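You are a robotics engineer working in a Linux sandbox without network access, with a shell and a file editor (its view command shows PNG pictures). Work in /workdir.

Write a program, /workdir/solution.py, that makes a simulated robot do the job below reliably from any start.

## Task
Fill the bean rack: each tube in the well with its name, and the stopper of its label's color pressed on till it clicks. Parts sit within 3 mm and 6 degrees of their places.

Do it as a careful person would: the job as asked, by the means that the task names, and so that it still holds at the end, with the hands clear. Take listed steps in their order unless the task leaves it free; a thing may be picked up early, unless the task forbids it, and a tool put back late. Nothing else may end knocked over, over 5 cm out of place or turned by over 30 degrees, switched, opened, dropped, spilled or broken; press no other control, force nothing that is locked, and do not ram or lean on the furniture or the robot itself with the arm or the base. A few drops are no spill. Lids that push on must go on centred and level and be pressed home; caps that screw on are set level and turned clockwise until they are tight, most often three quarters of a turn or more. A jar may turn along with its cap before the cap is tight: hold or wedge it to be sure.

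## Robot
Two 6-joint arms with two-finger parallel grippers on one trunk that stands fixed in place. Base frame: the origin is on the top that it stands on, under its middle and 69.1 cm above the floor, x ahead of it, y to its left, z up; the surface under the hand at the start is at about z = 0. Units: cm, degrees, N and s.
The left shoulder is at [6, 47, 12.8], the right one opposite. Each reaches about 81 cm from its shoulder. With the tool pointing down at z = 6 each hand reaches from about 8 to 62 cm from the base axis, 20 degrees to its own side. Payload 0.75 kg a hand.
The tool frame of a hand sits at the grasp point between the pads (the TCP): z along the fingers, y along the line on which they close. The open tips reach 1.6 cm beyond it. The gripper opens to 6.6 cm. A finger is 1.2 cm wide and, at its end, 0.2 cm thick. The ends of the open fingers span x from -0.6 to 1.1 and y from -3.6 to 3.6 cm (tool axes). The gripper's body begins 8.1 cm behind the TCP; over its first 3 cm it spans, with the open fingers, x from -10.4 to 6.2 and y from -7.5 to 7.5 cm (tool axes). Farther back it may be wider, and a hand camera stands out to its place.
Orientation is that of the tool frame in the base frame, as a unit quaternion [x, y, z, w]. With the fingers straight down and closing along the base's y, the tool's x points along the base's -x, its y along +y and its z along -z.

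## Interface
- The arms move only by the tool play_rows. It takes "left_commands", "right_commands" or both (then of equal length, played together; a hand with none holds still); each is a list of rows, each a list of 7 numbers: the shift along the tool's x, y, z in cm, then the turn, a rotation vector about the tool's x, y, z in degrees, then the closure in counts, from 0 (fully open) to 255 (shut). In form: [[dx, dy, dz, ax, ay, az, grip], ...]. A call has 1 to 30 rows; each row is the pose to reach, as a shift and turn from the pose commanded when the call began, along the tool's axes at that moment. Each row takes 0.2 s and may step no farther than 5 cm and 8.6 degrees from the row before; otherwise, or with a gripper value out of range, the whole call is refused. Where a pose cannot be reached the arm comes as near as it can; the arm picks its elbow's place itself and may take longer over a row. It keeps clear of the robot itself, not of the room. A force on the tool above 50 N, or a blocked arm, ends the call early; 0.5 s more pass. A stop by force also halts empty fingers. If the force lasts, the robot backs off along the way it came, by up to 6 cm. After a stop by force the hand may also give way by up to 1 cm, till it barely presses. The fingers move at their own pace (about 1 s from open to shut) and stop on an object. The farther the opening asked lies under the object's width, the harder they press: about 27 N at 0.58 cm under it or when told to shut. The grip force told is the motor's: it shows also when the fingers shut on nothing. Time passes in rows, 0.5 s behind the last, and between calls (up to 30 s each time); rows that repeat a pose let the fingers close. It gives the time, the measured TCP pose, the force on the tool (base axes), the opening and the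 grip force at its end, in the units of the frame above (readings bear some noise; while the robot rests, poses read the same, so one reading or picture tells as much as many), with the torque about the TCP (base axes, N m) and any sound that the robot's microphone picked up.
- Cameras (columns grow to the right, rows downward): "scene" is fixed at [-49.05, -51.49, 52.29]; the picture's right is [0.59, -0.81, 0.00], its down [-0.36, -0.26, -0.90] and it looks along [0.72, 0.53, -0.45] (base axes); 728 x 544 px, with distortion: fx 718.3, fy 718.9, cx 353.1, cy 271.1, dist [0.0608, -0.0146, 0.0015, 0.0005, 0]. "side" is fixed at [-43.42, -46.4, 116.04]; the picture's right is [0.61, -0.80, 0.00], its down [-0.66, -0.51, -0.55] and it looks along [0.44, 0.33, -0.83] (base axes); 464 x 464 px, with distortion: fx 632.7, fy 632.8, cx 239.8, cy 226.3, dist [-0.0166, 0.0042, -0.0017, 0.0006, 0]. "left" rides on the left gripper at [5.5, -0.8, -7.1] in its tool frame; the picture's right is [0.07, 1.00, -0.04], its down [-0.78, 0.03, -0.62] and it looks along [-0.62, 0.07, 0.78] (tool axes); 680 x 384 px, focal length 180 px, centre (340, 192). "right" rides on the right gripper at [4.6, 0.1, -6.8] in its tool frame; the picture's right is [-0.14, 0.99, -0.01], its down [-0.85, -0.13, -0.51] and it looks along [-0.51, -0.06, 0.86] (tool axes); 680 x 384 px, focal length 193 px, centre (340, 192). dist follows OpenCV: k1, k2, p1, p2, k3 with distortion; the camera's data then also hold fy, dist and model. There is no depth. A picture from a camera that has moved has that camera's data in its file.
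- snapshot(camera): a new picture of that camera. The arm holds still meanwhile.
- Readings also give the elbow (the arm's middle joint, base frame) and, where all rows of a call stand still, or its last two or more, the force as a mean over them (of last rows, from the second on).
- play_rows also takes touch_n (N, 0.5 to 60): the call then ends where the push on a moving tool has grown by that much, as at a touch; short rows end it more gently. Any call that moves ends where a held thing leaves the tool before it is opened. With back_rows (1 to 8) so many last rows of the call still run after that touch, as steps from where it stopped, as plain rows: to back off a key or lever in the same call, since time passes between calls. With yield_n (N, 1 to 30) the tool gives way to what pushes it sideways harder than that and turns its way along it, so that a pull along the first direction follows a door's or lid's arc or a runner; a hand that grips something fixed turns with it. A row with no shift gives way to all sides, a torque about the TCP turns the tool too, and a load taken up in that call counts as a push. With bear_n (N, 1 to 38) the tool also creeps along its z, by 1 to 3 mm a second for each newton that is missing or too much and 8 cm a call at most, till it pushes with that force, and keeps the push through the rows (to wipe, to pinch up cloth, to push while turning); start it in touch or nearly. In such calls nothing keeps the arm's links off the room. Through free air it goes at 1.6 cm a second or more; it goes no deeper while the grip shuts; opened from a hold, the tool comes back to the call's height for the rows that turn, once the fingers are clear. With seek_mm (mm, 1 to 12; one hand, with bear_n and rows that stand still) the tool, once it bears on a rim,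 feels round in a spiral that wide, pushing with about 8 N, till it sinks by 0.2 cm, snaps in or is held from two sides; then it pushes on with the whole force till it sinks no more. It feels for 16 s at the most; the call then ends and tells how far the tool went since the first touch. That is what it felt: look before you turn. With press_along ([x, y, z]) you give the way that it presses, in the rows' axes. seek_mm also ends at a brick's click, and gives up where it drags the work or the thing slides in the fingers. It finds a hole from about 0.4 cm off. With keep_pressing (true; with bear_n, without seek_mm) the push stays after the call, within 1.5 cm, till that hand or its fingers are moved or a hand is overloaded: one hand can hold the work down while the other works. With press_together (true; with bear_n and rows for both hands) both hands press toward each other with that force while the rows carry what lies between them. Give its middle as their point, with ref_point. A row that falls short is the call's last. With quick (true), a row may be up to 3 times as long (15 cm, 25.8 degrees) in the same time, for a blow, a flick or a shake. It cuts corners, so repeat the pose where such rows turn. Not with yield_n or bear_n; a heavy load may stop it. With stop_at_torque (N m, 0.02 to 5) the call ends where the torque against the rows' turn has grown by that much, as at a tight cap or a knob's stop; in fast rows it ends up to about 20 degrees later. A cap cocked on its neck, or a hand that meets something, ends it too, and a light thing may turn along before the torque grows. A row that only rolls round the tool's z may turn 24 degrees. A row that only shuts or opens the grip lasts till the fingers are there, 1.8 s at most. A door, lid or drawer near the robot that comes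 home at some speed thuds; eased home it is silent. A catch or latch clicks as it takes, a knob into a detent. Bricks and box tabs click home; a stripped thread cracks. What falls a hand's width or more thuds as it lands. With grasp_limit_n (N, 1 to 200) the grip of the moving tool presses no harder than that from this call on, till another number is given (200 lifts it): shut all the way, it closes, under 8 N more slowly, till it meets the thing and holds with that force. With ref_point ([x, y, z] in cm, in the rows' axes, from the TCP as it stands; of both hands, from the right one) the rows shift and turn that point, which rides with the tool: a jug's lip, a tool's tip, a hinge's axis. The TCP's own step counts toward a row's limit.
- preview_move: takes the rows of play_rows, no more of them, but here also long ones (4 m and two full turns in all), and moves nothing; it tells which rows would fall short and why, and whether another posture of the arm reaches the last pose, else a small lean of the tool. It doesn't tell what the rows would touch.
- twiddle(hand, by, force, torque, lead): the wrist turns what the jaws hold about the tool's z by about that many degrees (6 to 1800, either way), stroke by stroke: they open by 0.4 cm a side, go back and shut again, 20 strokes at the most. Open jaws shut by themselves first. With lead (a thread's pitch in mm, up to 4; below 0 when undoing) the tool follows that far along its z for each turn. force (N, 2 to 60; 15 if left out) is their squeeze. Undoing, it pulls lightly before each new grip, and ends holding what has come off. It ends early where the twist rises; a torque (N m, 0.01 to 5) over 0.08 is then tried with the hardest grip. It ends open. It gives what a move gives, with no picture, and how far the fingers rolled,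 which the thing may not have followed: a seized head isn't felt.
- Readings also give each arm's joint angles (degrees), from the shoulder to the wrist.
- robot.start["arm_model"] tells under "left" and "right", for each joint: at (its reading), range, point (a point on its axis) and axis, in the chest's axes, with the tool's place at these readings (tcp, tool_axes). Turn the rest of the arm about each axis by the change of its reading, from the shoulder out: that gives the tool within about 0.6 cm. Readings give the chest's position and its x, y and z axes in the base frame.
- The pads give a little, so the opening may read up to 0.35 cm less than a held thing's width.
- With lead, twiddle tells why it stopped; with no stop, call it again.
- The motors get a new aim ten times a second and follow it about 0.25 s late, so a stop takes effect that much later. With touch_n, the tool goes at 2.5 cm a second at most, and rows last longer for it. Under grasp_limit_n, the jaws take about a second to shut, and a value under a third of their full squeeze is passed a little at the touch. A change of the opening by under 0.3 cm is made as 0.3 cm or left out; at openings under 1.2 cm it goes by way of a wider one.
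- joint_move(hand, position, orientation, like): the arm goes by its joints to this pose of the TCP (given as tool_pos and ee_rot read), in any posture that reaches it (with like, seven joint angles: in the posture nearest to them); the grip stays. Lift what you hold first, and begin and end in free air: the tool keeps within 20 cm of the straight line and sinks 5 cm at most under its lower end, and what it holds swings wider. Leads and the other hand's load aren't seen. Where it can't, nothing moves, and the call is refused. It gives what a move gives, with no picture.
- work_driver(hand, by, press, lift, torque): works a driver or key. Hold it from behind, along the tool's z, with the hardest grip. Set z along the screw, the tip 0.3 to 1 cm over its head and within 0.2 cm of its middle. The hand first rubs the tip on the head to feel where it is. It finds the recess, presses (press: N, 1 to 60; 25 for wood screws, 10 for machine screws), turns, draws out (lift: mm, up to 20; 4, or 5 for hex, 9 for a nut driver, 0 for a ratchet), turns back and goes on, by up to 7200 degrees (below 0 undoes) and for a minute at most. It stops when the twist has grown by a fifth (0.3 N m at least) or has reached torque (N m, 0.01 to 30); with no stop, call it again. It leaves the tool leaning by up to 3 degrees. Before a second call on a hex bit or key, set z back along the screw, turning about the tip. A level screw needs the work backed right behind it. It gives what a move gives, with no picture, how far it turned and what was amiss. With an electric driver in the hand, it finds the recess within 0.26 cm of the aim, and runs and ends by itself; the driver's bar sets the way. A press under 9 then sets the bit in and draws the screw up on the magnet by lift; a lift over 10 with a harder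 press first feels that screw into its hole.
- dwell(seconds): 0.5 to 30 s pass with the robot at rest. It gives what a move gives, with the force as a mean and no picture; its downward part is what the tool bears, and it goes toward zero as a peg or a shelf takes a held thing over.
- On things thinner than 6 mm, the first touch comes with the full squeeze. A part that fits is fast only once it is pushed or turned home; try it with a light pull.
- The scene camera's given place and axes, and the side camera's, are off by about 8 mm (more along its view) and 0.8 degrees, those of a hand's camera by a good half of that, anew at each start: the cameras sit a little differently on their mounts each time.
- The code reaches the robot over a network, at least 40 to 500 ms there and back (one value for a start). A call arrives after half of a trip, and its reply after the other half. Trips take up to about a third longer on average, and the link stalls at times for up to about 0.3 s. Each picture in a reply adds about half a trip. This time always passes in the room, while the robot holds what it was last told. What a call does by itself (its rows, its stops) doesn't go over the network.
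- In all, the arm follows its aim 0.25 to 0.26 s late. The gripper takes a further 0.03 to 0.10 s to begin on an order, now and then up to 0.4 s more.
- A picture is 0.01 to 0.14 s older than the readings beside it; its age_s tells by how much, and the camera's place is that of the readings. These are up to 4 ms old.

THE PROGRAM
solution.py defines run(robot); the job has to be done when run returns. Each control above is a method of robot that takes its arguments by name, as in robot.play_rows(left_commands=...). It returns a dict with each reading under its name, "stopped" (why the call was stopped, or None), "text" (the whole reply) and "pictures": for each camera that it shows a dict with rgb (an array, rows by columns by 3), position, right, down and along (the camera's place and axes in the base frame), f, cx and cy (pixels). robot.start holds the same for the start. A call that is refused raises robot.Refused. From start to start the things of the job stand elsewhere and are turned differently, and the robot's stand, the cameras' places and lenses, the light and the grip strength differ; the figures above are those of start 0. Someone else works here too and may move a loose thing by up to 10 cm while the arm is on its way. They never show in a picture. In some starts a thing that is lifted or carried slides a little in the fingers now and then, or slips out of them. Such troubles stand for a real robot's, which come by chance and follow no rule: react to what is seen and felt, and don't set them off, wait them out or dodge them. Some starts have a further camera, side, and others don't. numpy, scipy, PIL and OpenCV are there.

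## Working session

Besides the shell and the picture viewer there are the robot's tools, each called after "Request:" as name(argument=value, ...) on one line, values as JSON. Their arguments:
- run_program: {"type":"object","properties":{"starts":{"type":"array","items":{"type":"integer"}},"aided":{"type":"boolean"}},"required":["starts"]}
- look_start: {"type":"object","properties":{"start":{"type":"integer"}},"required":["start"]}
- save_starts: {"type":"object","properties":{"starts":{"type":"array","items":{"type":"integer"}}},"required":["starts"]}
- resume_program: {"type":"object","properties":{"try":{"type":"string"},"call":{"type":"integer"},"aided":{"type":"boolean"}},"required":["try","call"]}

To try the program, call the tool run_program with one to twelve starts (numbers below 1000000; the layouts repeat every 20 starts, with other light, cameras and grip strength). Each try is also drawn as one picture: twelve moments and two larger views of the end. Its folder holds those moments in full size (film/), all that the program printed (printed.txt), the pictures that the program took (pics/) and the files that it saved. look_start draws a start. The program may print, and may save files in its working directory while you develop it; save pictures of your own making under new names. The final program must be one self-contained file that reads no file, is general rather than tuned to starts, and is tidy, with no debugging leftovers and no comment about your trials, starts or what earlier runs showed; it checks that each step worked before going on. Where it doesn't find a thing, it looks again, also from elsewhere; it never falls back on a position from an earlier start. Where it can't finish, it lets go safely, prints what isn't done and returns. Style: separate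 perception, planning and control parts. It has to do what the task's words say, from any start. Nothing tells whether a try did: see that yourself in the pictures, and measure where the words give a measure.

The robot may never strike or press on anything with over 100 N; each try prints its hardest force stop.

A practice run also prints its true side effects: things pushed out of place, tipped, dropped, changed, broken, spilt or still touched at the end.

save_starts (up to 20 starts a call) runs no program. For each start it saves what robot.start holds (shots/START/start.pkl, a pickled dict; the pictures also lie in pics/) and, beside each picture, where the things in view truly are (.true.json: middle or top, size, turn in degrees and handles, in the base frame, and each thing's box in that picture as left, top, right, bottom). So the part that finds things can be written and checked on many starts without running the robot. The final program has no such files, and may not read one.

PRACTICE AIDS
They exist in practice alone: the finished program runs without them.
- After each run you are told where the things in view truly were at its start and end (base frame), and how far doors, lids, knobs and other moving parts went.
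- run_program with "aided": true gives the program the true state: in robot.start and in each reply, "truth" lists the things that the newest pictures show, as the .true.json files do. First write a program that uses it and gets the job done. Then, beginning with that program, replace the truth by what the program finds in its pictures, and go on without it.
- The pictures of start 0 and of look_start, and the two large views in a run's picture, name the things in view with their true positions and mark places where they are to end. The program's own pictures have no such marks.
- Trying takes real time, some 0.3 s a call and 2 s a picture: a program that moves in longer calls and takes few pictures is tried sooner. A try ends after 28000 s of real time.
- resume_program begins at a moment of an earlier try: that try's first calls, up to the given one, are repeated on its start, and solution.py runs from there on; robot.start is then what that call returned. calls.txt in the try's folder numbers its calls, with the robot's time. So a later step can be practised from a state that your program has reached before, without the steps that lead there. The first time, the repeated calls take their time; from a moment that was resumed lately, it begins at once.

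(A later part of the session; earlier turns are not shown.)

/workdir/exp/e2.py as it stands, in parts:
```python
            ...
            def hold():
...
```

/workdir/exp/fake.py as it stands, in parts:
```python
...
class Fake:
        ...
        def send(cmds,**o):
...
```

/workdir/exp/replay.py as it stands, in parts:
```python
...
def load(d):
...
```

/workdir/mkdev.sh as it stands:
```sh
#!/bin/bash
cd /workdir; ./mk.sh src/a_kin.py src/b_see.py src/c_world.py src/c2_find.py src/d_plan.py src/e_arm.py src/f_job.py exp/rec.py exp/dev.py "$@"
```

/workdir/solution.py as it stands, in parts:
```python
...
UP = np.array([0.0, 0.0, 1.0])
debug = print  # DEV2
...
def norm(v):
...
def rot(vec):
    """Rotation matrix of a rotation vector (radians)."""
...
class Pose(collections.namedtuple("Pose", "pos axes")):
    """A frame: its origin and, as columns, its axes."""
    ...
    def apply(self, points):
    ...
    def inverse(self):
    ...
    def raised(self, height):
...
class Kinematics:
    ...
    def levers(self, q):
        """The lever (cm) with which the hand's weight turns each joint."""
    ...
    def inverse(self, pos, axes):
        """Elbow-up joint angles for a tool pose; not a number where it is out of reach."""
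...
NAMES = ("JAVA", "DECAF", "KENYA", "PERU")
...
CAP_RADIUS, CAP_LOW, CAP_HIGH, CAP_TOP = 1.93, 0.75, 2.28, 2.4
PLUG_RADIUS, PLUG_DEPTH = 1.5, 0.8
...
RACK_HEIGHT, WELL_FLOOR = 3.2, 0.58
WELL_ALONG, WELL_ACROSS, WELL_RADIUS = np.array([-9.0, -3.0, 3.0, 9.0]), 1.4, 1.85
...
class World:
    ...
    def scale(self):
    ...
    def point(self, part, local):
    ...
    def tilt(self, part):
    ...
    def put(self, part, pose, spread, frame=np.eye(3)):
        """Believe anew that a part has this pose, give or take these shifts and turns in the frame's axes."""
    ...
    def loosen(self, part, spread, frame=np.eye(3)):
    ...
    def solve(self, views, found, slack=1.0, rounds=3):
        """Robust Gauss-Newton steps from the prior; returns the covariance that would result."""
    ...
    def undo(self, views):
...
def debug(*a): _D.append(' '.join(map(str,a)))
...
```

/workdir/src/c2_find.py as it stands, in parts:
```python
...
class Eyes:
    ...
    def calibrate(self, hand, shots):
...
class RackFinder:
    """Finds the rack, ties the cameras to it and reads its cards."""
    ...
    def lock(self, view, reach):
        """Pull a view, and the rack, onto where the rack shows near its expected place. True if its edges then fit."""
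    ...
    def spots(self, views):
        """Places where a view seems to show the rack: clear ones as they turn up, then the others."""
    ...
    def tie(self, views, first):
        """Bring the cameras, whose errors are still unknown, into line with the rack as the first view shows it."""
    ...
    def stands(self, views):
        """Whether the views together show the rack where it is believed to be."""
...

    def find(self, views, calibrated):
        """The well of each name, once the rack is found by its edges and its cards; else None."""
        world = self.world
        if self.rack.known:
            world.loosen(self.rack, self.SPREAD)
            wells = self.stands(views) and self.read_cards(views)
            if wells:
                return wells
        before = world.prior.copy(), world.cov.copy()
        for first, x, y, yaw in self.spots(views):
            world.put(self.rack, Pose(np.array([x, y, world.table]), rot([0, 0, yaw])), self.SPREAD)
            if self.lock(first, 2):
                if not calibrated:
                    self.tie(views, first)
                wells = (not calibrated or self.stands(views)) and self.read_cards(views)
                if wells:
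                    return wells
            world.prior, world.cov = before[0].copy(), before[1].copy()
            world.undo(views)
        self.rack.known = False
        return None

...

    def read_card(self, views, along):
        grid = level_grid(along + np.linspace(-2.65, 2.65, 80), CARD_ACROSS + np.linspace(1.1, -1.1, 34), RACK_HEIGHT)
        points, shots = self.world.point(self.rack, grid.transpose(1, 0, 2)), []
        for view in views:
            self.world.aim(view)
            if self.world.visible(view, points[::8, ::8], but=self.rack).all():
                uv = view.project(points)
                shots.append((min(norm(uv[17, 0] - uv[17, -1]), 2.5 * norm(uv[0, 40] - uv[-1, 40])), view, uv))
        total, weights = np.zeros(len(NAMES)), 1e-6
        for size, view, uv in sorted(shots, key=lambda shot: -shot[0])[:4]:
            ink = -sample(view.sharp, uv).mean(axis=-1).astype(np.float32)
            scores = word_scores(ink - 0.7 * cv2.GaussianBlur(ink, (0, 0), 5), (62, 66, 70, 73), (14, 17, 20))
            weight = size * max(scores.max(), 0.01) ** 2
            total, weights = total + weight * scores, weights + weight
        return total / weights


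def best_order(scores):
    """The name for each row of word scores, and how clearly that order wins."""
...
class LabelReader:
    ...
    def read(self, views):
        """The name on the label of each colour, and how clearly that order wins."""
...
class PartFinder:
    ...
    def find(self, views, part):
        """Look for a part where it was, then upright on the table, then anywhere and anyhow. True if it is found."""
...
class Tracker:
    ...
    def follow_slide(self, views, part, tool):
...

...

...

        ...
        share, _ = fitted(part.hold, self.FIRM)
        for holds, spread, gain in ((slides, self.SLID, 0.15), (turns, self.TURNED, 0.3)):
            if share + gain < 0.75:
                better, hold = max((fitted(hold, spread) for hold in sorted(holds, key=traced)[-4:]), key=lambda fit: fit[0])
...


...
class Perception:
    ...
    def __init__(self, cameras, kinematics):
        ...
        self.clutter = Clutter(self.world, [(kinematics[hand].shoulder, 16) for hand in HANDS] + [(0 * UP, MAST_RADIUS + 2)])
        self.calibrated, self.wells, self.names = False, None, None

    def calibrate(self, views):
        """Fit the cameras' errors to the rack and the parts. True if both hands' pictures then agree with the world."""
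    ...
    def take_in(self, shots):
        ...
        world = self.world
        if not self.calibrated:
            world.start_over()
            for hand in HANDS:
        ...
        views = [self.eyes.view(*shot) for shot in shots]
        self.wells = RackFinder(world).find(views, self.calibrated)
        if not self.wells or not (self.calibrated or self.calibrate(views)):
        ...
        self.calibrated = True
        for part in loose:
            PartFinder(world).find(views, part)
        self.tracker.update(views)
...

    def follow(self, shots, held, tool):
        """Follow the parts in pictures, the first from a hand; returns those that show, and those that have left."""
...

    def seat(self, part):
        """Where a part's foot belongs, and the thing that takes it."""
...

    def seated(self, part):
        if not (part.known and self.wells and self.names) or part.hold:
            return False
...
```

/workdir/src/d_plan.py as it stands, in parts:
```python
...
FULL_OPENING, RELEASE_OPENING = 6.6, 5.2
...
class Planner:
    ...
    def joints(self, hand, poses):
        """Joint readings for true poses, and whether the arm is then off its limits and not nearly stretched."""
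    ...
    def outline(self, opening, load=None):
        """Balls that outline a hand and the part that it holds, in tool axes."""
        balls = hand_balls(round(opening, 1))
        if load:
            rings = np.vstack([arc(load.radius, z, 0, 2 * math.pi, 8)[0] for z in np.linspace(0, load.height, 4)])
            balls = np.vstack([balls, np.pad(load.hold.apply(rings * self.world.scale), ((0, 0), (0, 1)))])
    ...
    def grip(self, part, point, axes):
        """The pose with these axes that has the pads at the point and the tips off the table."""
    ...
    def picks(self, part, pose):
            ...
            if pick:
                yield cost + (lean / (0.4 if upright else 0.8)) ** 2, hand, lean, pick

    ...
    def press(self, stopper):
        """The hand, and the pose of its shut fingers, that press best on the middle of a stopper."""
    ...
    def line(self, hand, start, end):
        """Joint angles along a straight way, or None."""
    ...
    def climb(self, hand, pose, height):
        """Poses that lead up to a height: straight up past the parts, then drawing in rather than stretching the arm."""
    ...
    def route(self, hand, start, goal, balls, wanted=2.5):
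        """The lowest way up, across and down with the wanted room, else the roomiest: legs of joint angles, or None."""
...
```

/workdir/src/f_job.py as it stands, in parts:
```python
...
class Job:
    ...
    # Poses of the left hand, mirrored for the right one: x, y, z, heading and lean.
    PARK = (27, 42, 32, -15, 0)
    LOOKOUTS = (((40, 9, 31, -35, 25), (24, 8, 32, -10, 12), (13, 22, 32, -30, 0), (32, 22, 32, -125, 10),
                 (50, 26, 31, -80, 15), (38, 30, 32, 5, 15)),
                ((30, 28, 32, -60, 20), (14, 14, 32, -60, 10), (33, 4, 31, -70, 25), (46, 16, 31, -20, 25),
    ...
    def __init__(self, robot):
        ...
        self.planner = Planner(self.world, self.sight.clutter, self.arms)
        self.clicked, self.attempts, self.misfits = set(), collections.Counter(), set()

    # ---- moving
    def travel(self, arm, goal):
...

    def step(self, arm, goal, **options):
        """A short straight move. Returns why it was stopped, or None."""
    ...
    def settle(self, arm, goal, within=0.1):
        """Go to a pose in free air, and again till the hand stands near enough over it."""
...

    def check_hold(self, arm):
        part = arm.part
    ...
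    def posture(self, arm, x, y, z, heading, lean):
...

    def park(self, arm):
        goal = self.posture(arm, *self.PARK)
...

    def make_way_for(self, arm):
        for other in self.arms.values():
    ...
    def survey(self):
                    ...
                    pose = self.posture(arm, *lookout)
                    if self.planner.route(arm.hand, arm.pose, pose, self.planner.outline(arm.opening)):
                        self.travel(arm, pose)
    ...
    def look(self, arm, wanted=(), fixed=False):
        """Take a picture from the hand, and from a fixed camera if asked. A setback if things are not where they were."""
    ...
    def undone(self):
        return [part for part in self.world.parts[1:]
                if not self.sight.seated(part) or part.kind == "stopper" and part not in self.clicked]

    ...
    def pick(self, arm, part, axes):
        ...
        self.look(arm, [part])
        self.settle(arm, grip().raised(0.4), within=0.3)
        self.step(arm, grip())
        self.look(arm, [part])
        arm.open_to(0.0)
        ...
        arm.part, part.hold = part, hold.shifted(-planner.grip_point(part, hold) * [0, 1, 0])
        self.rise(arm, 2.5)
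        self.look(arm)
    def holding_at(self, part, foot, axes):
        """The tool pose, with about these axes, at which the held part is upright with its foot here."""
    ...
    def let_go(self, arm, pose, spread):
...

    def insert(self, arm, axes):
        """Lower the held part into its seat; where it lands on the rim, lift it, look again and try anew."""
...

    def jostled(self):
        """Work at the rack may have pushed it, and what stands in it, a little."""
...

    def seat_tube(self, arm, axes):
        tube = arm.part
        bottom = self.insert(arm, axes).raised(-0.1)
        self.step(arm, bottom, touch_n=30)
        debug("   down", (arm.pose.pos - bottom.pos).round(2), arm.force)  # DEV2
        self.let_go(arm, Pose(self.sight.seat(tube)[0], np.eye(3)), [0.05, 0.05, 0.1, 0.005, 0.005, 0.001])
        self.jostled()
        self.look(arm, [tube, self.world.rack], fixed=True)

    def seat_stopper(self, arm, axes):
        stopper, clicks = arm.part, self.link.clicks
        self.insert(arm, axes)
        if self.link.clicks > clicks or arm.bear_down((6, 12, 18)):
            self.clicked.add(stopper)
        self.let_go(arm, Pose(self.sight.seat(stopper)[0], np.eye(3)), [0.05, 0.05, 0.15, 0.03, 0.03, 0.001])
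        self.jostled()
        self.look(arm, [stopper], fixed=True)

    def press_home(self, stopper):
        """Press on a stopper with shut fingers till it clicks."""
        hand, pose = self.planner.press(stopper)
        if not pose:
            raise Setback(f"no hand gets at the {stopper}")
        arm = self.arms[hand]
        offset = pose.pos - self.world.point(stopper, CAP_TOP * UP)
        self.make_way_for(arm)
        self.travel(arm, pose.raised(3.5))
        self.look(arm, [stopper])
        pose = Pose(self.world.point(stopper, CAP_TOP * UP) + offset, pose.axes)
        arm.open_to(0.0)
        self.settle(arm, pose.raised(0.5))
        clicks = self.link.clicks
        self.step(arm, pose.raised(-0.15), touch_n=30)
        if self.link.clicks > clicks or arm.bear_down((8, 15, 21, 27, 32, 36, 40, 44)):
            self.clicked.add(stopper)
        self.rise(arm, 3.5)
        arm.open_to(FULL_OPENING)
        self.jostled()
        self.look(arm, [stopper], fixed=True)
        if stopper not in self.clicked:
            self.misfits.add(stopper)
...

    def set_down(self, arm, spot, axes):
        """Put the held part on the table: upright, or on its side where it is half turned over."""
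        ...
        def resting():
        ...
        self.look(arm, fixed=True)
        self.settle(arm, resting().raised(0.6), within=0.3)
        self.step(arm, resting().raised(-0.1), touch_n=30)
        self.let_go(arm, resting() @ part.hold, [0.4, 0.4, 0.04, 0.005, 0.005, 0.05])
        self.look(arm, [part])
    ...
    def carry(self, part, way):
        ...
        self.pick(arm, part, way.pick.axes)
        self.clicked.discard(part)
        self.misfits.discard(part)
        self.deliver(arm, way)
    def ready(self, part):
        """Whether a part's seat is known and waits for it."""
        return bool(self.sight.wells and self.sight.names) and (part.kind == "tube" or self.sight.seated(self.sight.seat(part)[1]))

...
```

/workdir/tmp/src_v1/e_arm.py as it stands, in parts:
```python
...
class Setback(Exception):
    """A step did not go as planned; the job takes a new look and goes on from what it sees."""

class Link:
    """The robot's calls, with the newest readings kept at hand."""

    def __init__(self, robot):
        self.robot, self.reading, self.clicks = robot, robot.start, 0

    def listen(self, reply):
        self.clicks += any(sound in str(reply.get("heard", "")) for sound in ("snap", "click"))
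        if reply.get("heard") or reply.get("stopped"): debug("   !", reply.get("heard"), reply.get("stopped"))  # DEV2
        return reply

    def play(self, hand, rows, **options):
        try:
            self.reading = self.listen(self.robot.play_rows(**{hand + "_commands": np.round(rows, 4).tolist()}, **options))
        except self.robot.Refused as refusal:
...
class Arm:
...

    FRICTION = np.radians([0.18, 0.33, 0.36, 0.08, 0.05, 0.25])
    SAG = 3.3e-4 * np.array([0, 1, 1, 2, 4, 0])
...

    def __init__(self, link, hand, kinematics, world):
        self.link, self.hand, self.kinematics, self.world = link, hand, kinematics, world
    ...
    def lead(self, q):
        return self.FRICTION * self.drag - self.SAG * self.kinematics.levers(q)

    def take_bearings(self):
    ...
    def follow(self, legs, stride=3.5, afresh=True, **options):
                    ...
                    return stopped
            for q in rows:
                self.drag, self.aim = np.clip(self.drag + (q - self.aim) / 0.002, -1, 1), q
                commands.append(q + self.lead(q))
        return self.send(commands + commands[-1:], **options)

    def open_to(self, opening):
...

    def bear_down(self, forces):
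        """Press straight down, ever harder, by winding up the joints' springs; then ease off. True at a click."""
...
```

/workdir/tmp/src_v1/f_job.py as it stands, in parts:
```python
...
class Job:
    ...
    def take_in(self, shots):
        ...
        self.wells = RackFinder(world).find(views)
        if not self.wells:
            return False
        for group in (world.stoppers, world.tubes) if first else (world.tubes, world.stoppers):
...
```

```bash
cd /workdir && python - <<'E'
p='src/c2_find.py'; s=open(p).read()
s=s.replace('''((slides, self.SLID, 0.15), (turns, self.TURNED, 0.3)):
            if share + gain < 0.75:''','''((slides, self.SLID, 0.1), (turns, self.TURNED, 0.3)):
            if share + 2 * gain < 1:''')
open(p,'w').write(s)
E
./mkdev.sh; export OPENBLAS_NUM_THREADS=1; (timeout 560 python exp/held.py 1e-6 010_start{1,2,5,7,8,9,10,11,12,13,14,15} > tmp/r1.txt 2>&1 &  timeout 560 python exp/held.py 2.2 010_start{1,2,5,7,8,9,10,11,12,13,14,15} > tmp/r2.txt 2>&1; wait); cat tmp/r1.txt tmp/r2.txt | cut -c1-190; grep -h "   in \|down" runs/010*/debug.txt | awk '{gsub(/[][]/," "); print $1, ($4>0.45?"hi":"ok")}' | sort | uniq -c; cat exp/fr.py tmp/d4.py | head -70
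```

```text
2110 solution.py
010_start2 116 red tube BAD True [ 1.12  2.02 -1.33] -20 ['slide? 0.64 0.64 [ 0.06  0.02 -0.16]']
010_start2 123 red tube BAD False [-2.01  1.52 -0.51] -13 ['slide? 0.46 0.46 [-0.02 -0.   -0.04]']
010_start8 95 green tube BAD True [0.05 0.21 1.26] -14 ['slide? 0.57 0.52 [-0.06  0.   -0.05]']
010_start10 98 red tube BAD False [ 0.15  0.5  -1.19] -16 ['slide? 0.0 0.16 [ 0.17 -0.02  3.3 ]', 'slide? 0.0 0.23 [ 5.76 -0.03  1.06]']
297 4
010_start1 87 red tube BAD False [0.02 0.17 4.38] 0 ['slide? 0.0 0.22 [-0.09 -0.06  2.81]', 'slide? 0.0 0.33 [ 0.14 -0.    1.53]']
010_start2 73 red tube BAD True [0.04 0.48 0.31] 2 ['slide? 0.18 0.53 [0.75 0.02 1.18]']
010_start2 116 red tube BAD True [ 0.99  1.82 -1.21] -20 ['slide? 0.25 0.64 [1.21 0.08 0.72]']
010_start2 123 red tube BAD True [-2.05  1.17 -0.59] -11 ['slide? 0.0 0.45 [1.27 0.12 0.85]']
010_start8 95 green tube BAD True [0.06 0.22 1.28] -14 ['slide? 0.29 0.52 [-0.41  0.    1.45]']
010_start10 39 blue tube BAD True [-0.09  0.23  0.32] 4 ['slide? 0.3 0.65 [0.91 0.03 1.62]']
010_start10 94 red tube BAD False [-0.03 -0.02  1.54] 0 ['slide? 0.41 0.42 [-0.75  0.02  3.04]']
010_start10 98 red tube BAD False [ 0.53  1.42 -0.07] 22 ['slide? 0.0 0.15 [ 0.02  0.02 -1.07]', 'slide? 0.0 0.55 [-3.62  0.02  0.27]']
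297 8
      3 down hi
     38 down ok
     38 in hi
     76 in ok
import sys; sys.path.insert(0,'/workdir/exp')
from mv import *
def data(d,hand):
    log=loadrun('runs/'+d,False); st=log[0][2]; K=Kinematics(st['arm_model'][hand],np.array([0,0,12.8]))
    p=read_pose(st,hand); C=Pose(p.pos,np.round(p.axes)); calls=[]
    for i,h,rows,k,last,r in moves(d):
        if h!=hand: continue
        if r['stopped']: break
        P=[C@Pose(x[:3],rot(np.radians(x[3:6]))) for x in rows]; C=P[-1]
        calls.append((i,stacked(P),K.inverse(*read_pose(r,h)),np.array(r[h+'_ft_force']),np.array(r[h+'_torque']),r[h+'_opening'],'touch_n' in k or len(rows) in(2,4) and read_pose(r,h).pos[2]<12))
    def ev(s): return np.array([c[2]-K.inverse(c[1].pos[-1]+s,c[1].axes[-1]) for c in calls])
    free=~np.array([c[6] for c in calls]); Q=np.array([c[2] for c in calls]); L=K.levers(Q)
    x=optimize.least_squares(lambda x:np.nan_to_num((ev(x[:3])-L*np.r_[0,x[3:5],0,x[5],0]*1e-4)[free][:,:3]).ravel(),np.zeros(6)).x
    return K,[(c[0],K.inverse(c[1].pos+x[:3],c[1].axes))+c[2:] for c in calls],x
if __name__=='__main__':
    im=np.full((6*160,5*250,3),255,np.uint8)
    for r,(d,h) in enumerate([('010_start1','left'),('010_start5','right'),('010_start15','right'),('010_start9','left'),('010_start13','right'),('010_start14','left')]):
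        K,calls,x=data(d,h); print(d,h,len(calls),x); prev=calls[0][1][0]; s=np.zeros(6)
        for i,qc,q,F,T,o,contact in calls:
            for a in qc: s=np.clip(s+(a-prev)/0.01,-1,1); prev=a
            if contact: continue
            e=np.degrees(q-qc[-1]); L=K.levers(q)
            for j in range(5):
                cv2.circle(im,(int(j*250+10+abs(L[j if j in(2,4) else 1])*4),int(r*160+80-e[j]*30)),2,(255,0,0) if s[j]>.9 else (0,0,255) if s[j]<-.9 else (0,170,0),-1)
        im[r*160]=0; im[r*160+80,::3]=0; im[r*160+50,::9]=0; im[r*160+110,::9]=0
    im[:,::250]=0; save('tmp/g.png',im)
import sys; sys.path.insert(0,'/workdir/exp')
from fr import *
for r,(d,h) in enumerate([('010_start1','left'),('010_start5','right'),('010_start15','right')]):
    K,calls,x=data(d,h); E=[];X=[];TT=[];SS=[];prev=calls[0][1][0]; s=np.zeros(6);DQ=[];CT=[]
    for i,qc,q,F,T,o,contact in calls:
        DQ.append(abs(qc[-1]-prev).max())
        for a in qc: s=np.clip(s+(a-prev)/np.array([.003,.012,.006,.003,.003,.003]),-1,1); prev=a
        tcp,_,P,A=K.chain(q)
        E.append(np.degrees(q-qc[-1])); X.append(K.levers(q)); TT.append([np.cross(A,P[4]-P)@F/100,np.cross(A,tcp-P[4])@F/100,A@T]); SS.append(s); CT.append(contact)
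    E,X,TT,SS,DQ,CT=map(np.array,(E,X,TT,SS,DQ,CT)); print(d,h); m=~CT
    for j in range(6):
        A=np.c_[np.ones(len(E)),X[:,j],TT[:,:,j]]; c=np.linalg.lstsq(A[m],E[m,j],rcond=1e-6)[0]; res=E[:,j]-A@c; sm=(DQ[1:]<0.03)&m[1:]&m[:-1]
        B=np.c_[np.ones(len(E)),X[:,j],SS[:,j],SS[:,j]*abs(X[:,j])*(j==1)]; c2=np.linalg.lstsq(B[m],E[m,j],rcond=1e-6)[0]; r2=E[:,j]-B@c2
        print(' ',j,(c*[1,100,1,1,1]),'res %.2f small %.2f'%(res[m].std(),np.diff(res)[sm].std()),'dir',c2*[1,100,1,100],'res %.2f small %.2f'%(r2[m].std(),np.diff(r2)[sm].std()))
```

```bash
cd /workdir && cp -r src tmp/src_v2 && python - <<'E'
def sub(s,a,b):
    assert s.count(a)==1,(s.count(a),a); return s.replace(a,b)
def between(s,a,b,new):
    i=s.index(a); j=s.index(b,i) if b else len(s); return s[:i]+new+s[j:]
p='src/e_arm.py'; s=open(p).read()
s=between(s,'class Link:','    def play(','''class Link:
    """The robot's calls, with the newest readings and the stoppers that have been heard to click."""

    def __init__(self, robot):
        self.robot, self.reading = robot, robot.start
        self.worked_on, self.clicked = None, set()

    def listen(self, reply):
        if any(sound in str(reply.get("heard", "")) for sound in ("snap", "click")):
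            self.clicked.add(self.worked_on)
        if reply.get("heard") or reply.get("stopped"): debug("   !", reply.get("heard"), reply.get("stopped"))  # DEV2
        return reply

''')
s=between(s,'    FRICTION = ','    def __init__(self, link','''    FRICTION = np.radians([0.2, 0.05, 0.31, 0.07, 0.05, 0.2])
    FRICTION_BY_LEVER = np.radians([0, 0.0125, 0, 0, 0, 0])
    SAG_BY_LEVER = np.radians([0, 0.028, 0.019, 0.038, 0.075, 0])
    STIFFNESS = np.array([5000.0, 21000.0, 21500.0, 7000.0, 12000.0, 2000.0])
    NIMBLENESS = np.array([0.15, 0, 0, 1, 1, 0])

''')
s=sub(s,'''        return self.FRICTION * self.drag - self.SAG * self.kinematics.levers(q)
''','''        levers = self.kinematics.levers(q)
        return (self.FRICTION + self.FRICTION_BY_LEVER * abs(levers)) * self.drag - self.SAG_BY_LEVER * levers

    def aim_at(self, q):
        """The command that takes the joints on from their last aim to this one."""
        self.drag, self.aim = np.clip(self.drag + (q - self.aim) / 0.002, -1, 1), q
        return q + self.lead(q)
''')
s=sub(s,'''            for q in rows:
                self.drag, self.aim = np.clip(self.drag + (q - self.aim) / 0.002, -1, 1), q
                commands.append(q + self.lead(q))
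''','''            commands += [self.aim_at(q) for q in rows]
''')
s=between(s,'    def bear_down(',None,'''    def sidesteps(self, point):
        """Turns of the joints with the least friction that shift a point of the tool by 1 cm along x and along y."""
        jacobian = self.kinematics.jacobian(self.joints)
        shifts = jacobian[:3].T + np.cross(jacobian[3:].T, self.pose.axes @ point)
        return np.linalg.pinv(shifts[:, :2] * self.NIMBLENESS[:, None]) * self.NIMBLENESS

    def centre(self, point, target):
        """Bring a point of the tool right over a target."""
        for _ in range(3):
            miss = (target - self.pose.apply(point))[:2]
            if norm(miss) < 0.07 or self.follow([[self.aim + miss @ self.sidesteps(point)]], afresh=False):
                break

    def sink(self, depth, point, stir=0.0):
        """Aim lower by so much, slowly, while a point of the tool circles with the radius stir to find a hole."""
        down = np.linalg.solve(self.kinematics.jacobian(self.joints), [0, 0, -depth, 0, 0, 0])
        shares = np.linspace(0, 1, 29 if stir else 5)[1:, None]
        radii = stir * np.minimum(8 * np.minimum(shares, 1 - shares), 1)
        circles = radii * np.c_[np.cos(22 * shares), np.sin(22 * shares)]
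        commands = [self.aim_at(q) for q in self.aim + shares * down + circles @ self.sidesteps(point)]
        return self.send(commands + commands[-1:])

    def give(self, force):
        """How far the aim lies under the tool when that bears down with this force."""
        return force * (self.kinematics.jacobian(self.joints)[2] ** 2 / self.STIFFNESS).sum()

    def bear_down(self, forces, done):
        """Press straight down, ever harder till done() holds, by winding up the joints' springs; then ease off."""
        place, base, jacobian = self.pose.pos, self.command, self.kinematics.jacobian(self.joints)
        for force in forces:
            strayed = self.pose.pos - place
            if done() or norm(self.force) > 42 or norm(strayed) > 0.8:
                break
            base = base - np.linalg.solve(jacobian, np.r_[0.7 * strayed[:2], 0, 0, 0, 0])
            target = base - jacobian[2] * force / self.STIFFNESS
            if self.send([(self.command + target) / 2] + [target] * 3):
                return
            debug("   press", force, (self.pose.pos - place).round(2), self.force)  # DEV2
        self.aim = self.joints
        self.send(list(np.linspace(self.command, self.aim + self.lead(self.aim), 6)[1:]))
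''')
open(p,'w').write(s)

p='src/f_job.py'; s=open(p).read()
s=sub(s,'''        self.clicked, self.attempts, self.misfits = set(), collections.Counter(), set()
''','''        self.attempts, self.presses, self.misfits = collections.Counter(), collections.Counter(), set()
''')
s=between(s,'    def step(','    def check_hold','''    def settle(self, arm, goal, within=0.3):
        """Go straight to a near pose in free air, and again till the hand is close enough."""
        for leeway in (2.0, 1.3, 1.3, 1.3):
            leg = self.planner.line(arm.hand, arm.pose, goal)
            if leg is None:
                raise Setback(f"the {arm.hand} hand cannot reach that far")
            stopped = arm.follow([leg], stride=1.2)
            self.check_hold(arm)
            miss = norm(arm.pose.pos - goal.pos)
            if stopped or miss > leeway:
                raise Setback(f"the {arm.hand} hand is held back")
            if miss < within:
                break

    def rise(self, arm, height):
        poses = self.planner.climb(arm.hand, arm.pose, arm.pose.pos[2] + height)[1:]
        if poses:
            arm.follow([self.planner.joints(arm.hand, poses)[0]], stride=1.5, afresh=False)
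        self.check_hold(arm)

''')
s=between(s,'    def park(','    def make_way_for','''    def can_go(self, arm, goal):
        return self.planner.route(arm.hand, arm.pose, goal, self.planner.outline(arm.opening, arm.part)) is not None

    def park(self, arm):
        goals = [self.posture(arm, *self.PARK)]
        if arm.part:
            lean = math.degrees(math.atan2(-arm.pose.axes[2, 0], -arm.pose.axes[2, 2]))
            goals = [self.posture(arm, *place, self.PARK[3], share * lean) for share in (1, 0.5, 0) for place in self.LADEN_PARKS]
        if all(norm(arm.pose.pos - goal.pos) > 3 for goal in goals):
            self.travel(arm, next((goal for goal in goals[:-1] if self.can_go(arm, goal)), goals[-1]))

''')
s=sub(s,'''    PARK = (27, 42, 32, -15, 0)
''','''    PARK = (27, 42, 32, -15, 0)
    LADEN_PARKS = ((34, 38, 37), (32, 40, 31))
''')
s=sub(s,"if self.planner.route(arm.hand, arm.pose, pose, self.planner.outline(arm.opening)):","if self.can_go(arm, pose):")
s=sub(s,"part not in self.clicked]","part not in self.link.clicked]")
s=sub(s,'''        self.settle(arm, grip().raised(0.4), within=0.3)
        self.step(arm, grip())
''','''        self.settle(arm, grip().raised(0.6), within=0.45)
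        self.settle(arm, grip())
''')
s=sub(s,"self.rise(arm, 2.5)","self.rise(arm, 3.5)")
s=between(s,'    def insert(','    def jostled','''    def lower(self, arm, floor, depth=0.0, stir=0.0):
        """Lower the held part, under a light push, to the floor of a hole of this depth. Returns how far it stays above."""
        foot, give = arm.part.hold.pos, np.clip(arm.give(5), 0.7, 1.2)
        aimed = left = arm.pose.apply(foot)[2] - floor
        while (target := max(min(left, depth) - give, -0.3)) < aimed - 0.25:
            arm.sink(aimed - target, foot, stir)
            self.check_hold(arm)
            aimed, left, stir = target, arm.pose.apply(foot)[2] - floor, 0.0
            debug("   lower", round(aimed, 2), round(left, 2), arm.force)  # DEV2
        return left

    def insert(self, arm, axes):
        """Lower the held part into its seat; where it lands on the rim, lift it, look again and stir it more widely."""
        world, part = self.world, arm.part
        depth, leeway = (RACK_HEIGHT - WELL_FLOOR, 0.8) if part.kind == "tube" else (PLUG_DEPTH, 0.5)
        depth *= world.scale[2]

        def over_rim(height):
            return self.holding_at(part, self.sight.seat(part)[0], axes).raised(depth + height)

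        self.travel(arm, self.planner.climb(arm.hand, over_rim(2.0), over_rim(5.0).pos[2])[-1])
        for stir in (0.12, 0.25, 0.25, 0.4, 0.4, 0.55):
            self.look(arm, [world.rack], fixed=True)
            self.settle(arm, over_rim(1.2), within=0.45)
            self.look(arm, [world.rack], fixed=True)
            seat = self.sight.seat(part)[0]
            self.settle(arm, over_rim(0.45))
            arm.centre(part.hold.pos, seat)
            debug("   stir", stir, (arm.pose.apply(part.hold.pos) - seat - depth * UP).round(2))  # DEV2
            if self.lower(arm, seat[2], depth, stir) < leeway or part in self.link.clicked:
                return
            self.rise(arm, 2.0)
        self.misfits.add(part)
        raise Setback(f"the {part} does not go into the {self.sight.seat(part)[1]}")

''')
s=between(s,'    def seat_tube(','    def set_down','''    def seat_tube(self, arm, axes):
        tube = arm.part
        self.insert(arm, axes)
        self.let_go(arm, Pose(self.sight.seat(tube)[0], np.eye(3)), [0.05, 0.05, 0.1, 0.005, 0.005, 0.001])
        self.jostled()
        self.look(arm, [tube, self.world.rack], fixed=True)

    def seat_stopper(self, arm, axes):
        self.link.worked_on = stopper = arm.part
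        self.insert(arm, axes)
        try:
            arm.bear_down((6, 12, 18), lambda: stopper in self.link.clicked)
        finally:
            self.let_go(arm, Pose(self.sight.seat(stopper)[0], np.eye(3)), [0.05, 0.05, 0.15, 0.03, 0.03, 0.001])
        self.jostled()
        self.look(arm, [stopper], fixed=True)

    def press_home(self, stopper):
        """Press on a stopper with shut fingers till it clicks; one that sits askew and won't is to be set on anew."""
        world = self.world
        hand, pose = self.planner.press(stopper)
        if not pose:
            self.misfits.add(stopper)
            raise Setback(f"no hand gets at the {stopper}")
        arm, tip = self.arms[hand], pose.inverse().apply(world.point(stopper, CAP_TOP * UP))
        self.make_way_for(arm)
        self.travel(arm, pose.raised(3.5))
        self.look(arm, [stopper])
        top = world.point(stopper, CAP_TOP * UP)
        arm.open_to(0.0)
        self.settle(arm, Pose(top - pose.axes @ tip, pose.axes).raised(0.6))
        arm.centre(tip, top)
        self.link.worked_on = stopper
        self.presses[stopper] += 1
        arm.sink(arm.pose.apply(tip)[2] - top[2] + 0.25, tip)
        arm.bear_down((8, 15, 21, 27, 32, 36, 40, 44), lambda: stopper in self.link.clicked)
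        self.rise(arm, 3.5)
        arm.open_to(FULL_OPENING)
        self.jostled()
        world.loosen(stopper, [0.05, 0.05, 0.15, 0.05, 0.05, 0.001])
        self.look(arm, [stopper], fixed=True)
        if stopper not in self.link.clicked:
            if world.tilt(stopper) > 4 or self.presses[stopper] > 1:
                self.misfits.add(stopper)
            raise Setback(f"the {stopper} did not click")

''')
s=sub(s,'''        self.settle(arm, resting().raised(0.6), within=0.3)
        self.step(arm, resting().raised(-0.1), touch_n=30)
''','''        self.settle(arm, resting().raised(0.6))
        if self.lower(arm, resting().apply(part.hold.pos)[2]) > 0.6:
            raise Setback(f"the {part} does not come down on the table")
''')
s=sub(s,"        self.clicked.discard(part)\n","        self.link.clicked.discard(part)\n")
open(p,'w').write(s)

p='src/d_plan.py'; s=open(p).read()
s=sub(s,'''        """Balls that outline a hand and the part that it holds, in tool axes."""''','''        """Balls that outline a hand and the part that it holds, with room for that to slide down, in tool axes."""''')
s=sub(s,"np.linspace(0, load.height, 4)","np.linspace(-1.2, load.height, 4)")
s=sub(s,'''                yield cost + (lean / (0.4 if upright else 0.8)) ** 2, hand, lean, pick''','''                hides_label = part.kind == "tube" and lean < 0
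                yield cost + (lean / (0.4 if upright else 0.8)) ** 2 + 2 * hides_label, hand, lean, pick''')
open(p,'w').write(s)

p='src/c2_find.py'; s=open(p).read()
s=between(s,'    def find(self, views, calibrated):','    def read_card(self','''    def find(self, views, wells):
        """Find the rack by its edges and its cards. Returns the well of each name, which may be known already, or None."""
        world = self.world
        if self.rack.known:
            world.loosen(self.rack, self.SPREAD)
            if self.stands(views):
                return wells
        before = world.prior.copy(), world.cov.copy()
        for first, x, y, yaw in self.spots(views):
            world.put(self.rack, Pose(np.array([x, y, world.table]), rot([0, 0, yaw])), self.SPREAD)
            if self.lock(first, 2):
                if not wells:
                    self.tie(views, first)
                read = (not wells or self.stands(views)) and self.read_cards(views, wells)
                if read:
                    return read
            world.prior, world.cov = before[0].copy(), before[1].copy()
            world.undo(views)
        self.rack.known = False
        return None

    def read_cards(self, views, wells):
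        """The well of each name; where they are known, one card that bears them out will do."""
        scores = np.array([self.read_card(views, along) for along in WELL_ALONG])
        if wells:
            return wells if max(scores[well, NAMES.index(name)] for name, well in wells.items()) > 0.65 else None
        names, margin = best_order(scores)
        debug("   cards", names, round(margin, 2), scores.max(axis=1).round(2))  # DEV2
        return {name: well for well, name in enumerate(names)} if min(margin, *scores.max(axis=1)) > 0.35 else None

''')
s=sub(s,"        self.calibrated, self.wells, self.names = False, None, None\n","        self.wells, self.names = None, None\n")
s=sub(s,"        if not self.calibrated:\n","        if not self.wells:\n")
s=between(s,"        self.wells = RackFinder(world)","        for part in loose:\n            PartFinder",'''        wells = RackFinder(world).find(views, self.wells)
        if not wells or not (self.wells or self.calibrate(views)):
            world.rack.known = False
            return False
        self.wells = wells
''')
s=sub(s,"        if not (part.known and self.wells and self.names) or part.hold:","        if not (part.known and self.knows_seats()) or part.hold:")
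s=sub(s,"    def seat(self, part):",'''    def knows_seats(self):
        return bool(self.world.rack.known and self.wells and self.names)

    def seat(self, part):''')
open(p,'w').write(s)
p='src/f_job.py'; s=open(p).read()
s=sub(s,"bool(self.sight.wells and self.sight.names) and","self.sight.knows_seats() and")
open(p,'w').write(s)
E
./mkdev.sh; python -V; grep -n "self.step\|\.clicks\|self.clicked\|calibrated" solution.py; cat exp/fake.py
```

```text
2160 solution.py
Python 3.13.15
1282:            debug("   calibrated", hand, met, expected, world.mean[:3])  # DEV2
1610:        self.worked_on, self.clicked = None, set()
1614:            self.clicked.add(self.worked_on)
import sys,time; sys.path.insert(0,'/workdir')
from lib0 import *
import solution as S
from solution import *
from builtins import print
class Fake:
    Refused=ValueError
    def __init__(s,st):
        s.start=st; s.r={k:v for k,v in st.items() if k!='pictures'}; s.K={c:Kinematics(st['arm_model'][c],np.array([0,0,12.8])) for c in HANDS}; s.n=0
    def snapshot(s,camera): return {'pictures':{camera:None}}
def test(n):
    st,T=load(n); T={**load((n+20)%40)[1],**T}
    if 'bean rack' not in T: return
    f=Fake(st); j=Job(f); w=j.world; S._D.clear(); t=time.time()
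    def mk(a):
        def send(cmds,**o):
            prev=a.kinematics.forward(a.command)
            for q in cmds:
                p=a.kinematics.forward(q); assert norm(p.pos-prev.pos)<4.95 and np.degrees(norm(rotvec(prev.axes.T@p.axes)))<8.5,(norm(p.pos-prev.pos),np.degrees(norm(rotvec(prev.axes.T@p.axes)))); prev=p
            a.command=cmds[-1]; h=a.hand; p=a.kinematics.forward(a.aim); r=j.link.reading=dict(j.link.reading); f.n+=1
            r['t']+=0.2*len(cmds)+0.8; r[h+'_tool_pos']=p.pos; r[h+'_ee_rot']=Rotation.from_matrix(p.axes).as_quat(); r[h+'_joint angles']=np.insert(np.degrees(a.aim),2,0)
            r[h+'_opening']=max(a.opening_asked,3.45*w.scale[0])
        a.send=send; a.bear_down=lambda F:F[-1]>20
    for a in j.arms.values(): mk(a)
    def take_in(shots):
        if j.sight.names: return True
        S.debug('shots',len(shots)); R=T['bean rack']; w.mean[:3]=w.prior[:3]=R['foot_top_z'][0],R['size'][0]/25,R['size'][2]/3.2
        for p in w.parts:
            t=T[S._tname(p)]; w.put(p,Pose(np.r_[t['centre'][:2],w.table],rot([0,0,np.radians(t['yaw'])])),[.1]*6)
        C=j.sight.clutter; g=level_grid(C.XS,C.YS,0); H=np.where((g[...,0]>68)|(abs(g[...,1])>54)|(g[...,0]<-9),25.5,0)
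        for nme,t in T.items():
            if nme.split()[-1] in('soap','pail','pitcher','tin','tray'):
                H=np.maximum(H,(np.linalg.norm(g[...,:2]-t['centre'][:2],axis=-1)<t['size'][0]/2+1.2)*(25.5 if t['centre'][0]>44 and 'tray' not in nme else min(25.5,t['size'][2]+3)))
        C.set_heights(H*C.off_robot); j.sight.names=dict(zip(COLOURS,NAMES)); j.sight.wells=dict(zip(NAMES,np.random.RandomState(n).permutation(4))); return True
    j.sight.take_in=take_in; j.look=lambda *a,**k:None; j.MOST_SETBACKS=2; j.MOST_STEPS=20; S.print=S.debug
    j.work(); o=[]
    for l in S._D:
        x=l.split()
        if 'cost' in x: o.append(f"{x[1][0]}{x[2][0].upper()}{x[6]}:{x[4]}"+('' if x[7]=='None' else '*'))
        elif x[0] not in('grip','in','down'): o.append('['+l.strip().replace('route room','rr')+']')
    print(n,len(j.undone()),f.n,round(j.link.reading['t']),'%.0fs'%(time.time()-t),*o,flush=True); return j
if __name__=='__main__':
    for n in sys.argv[1:]: test(int(n))
```

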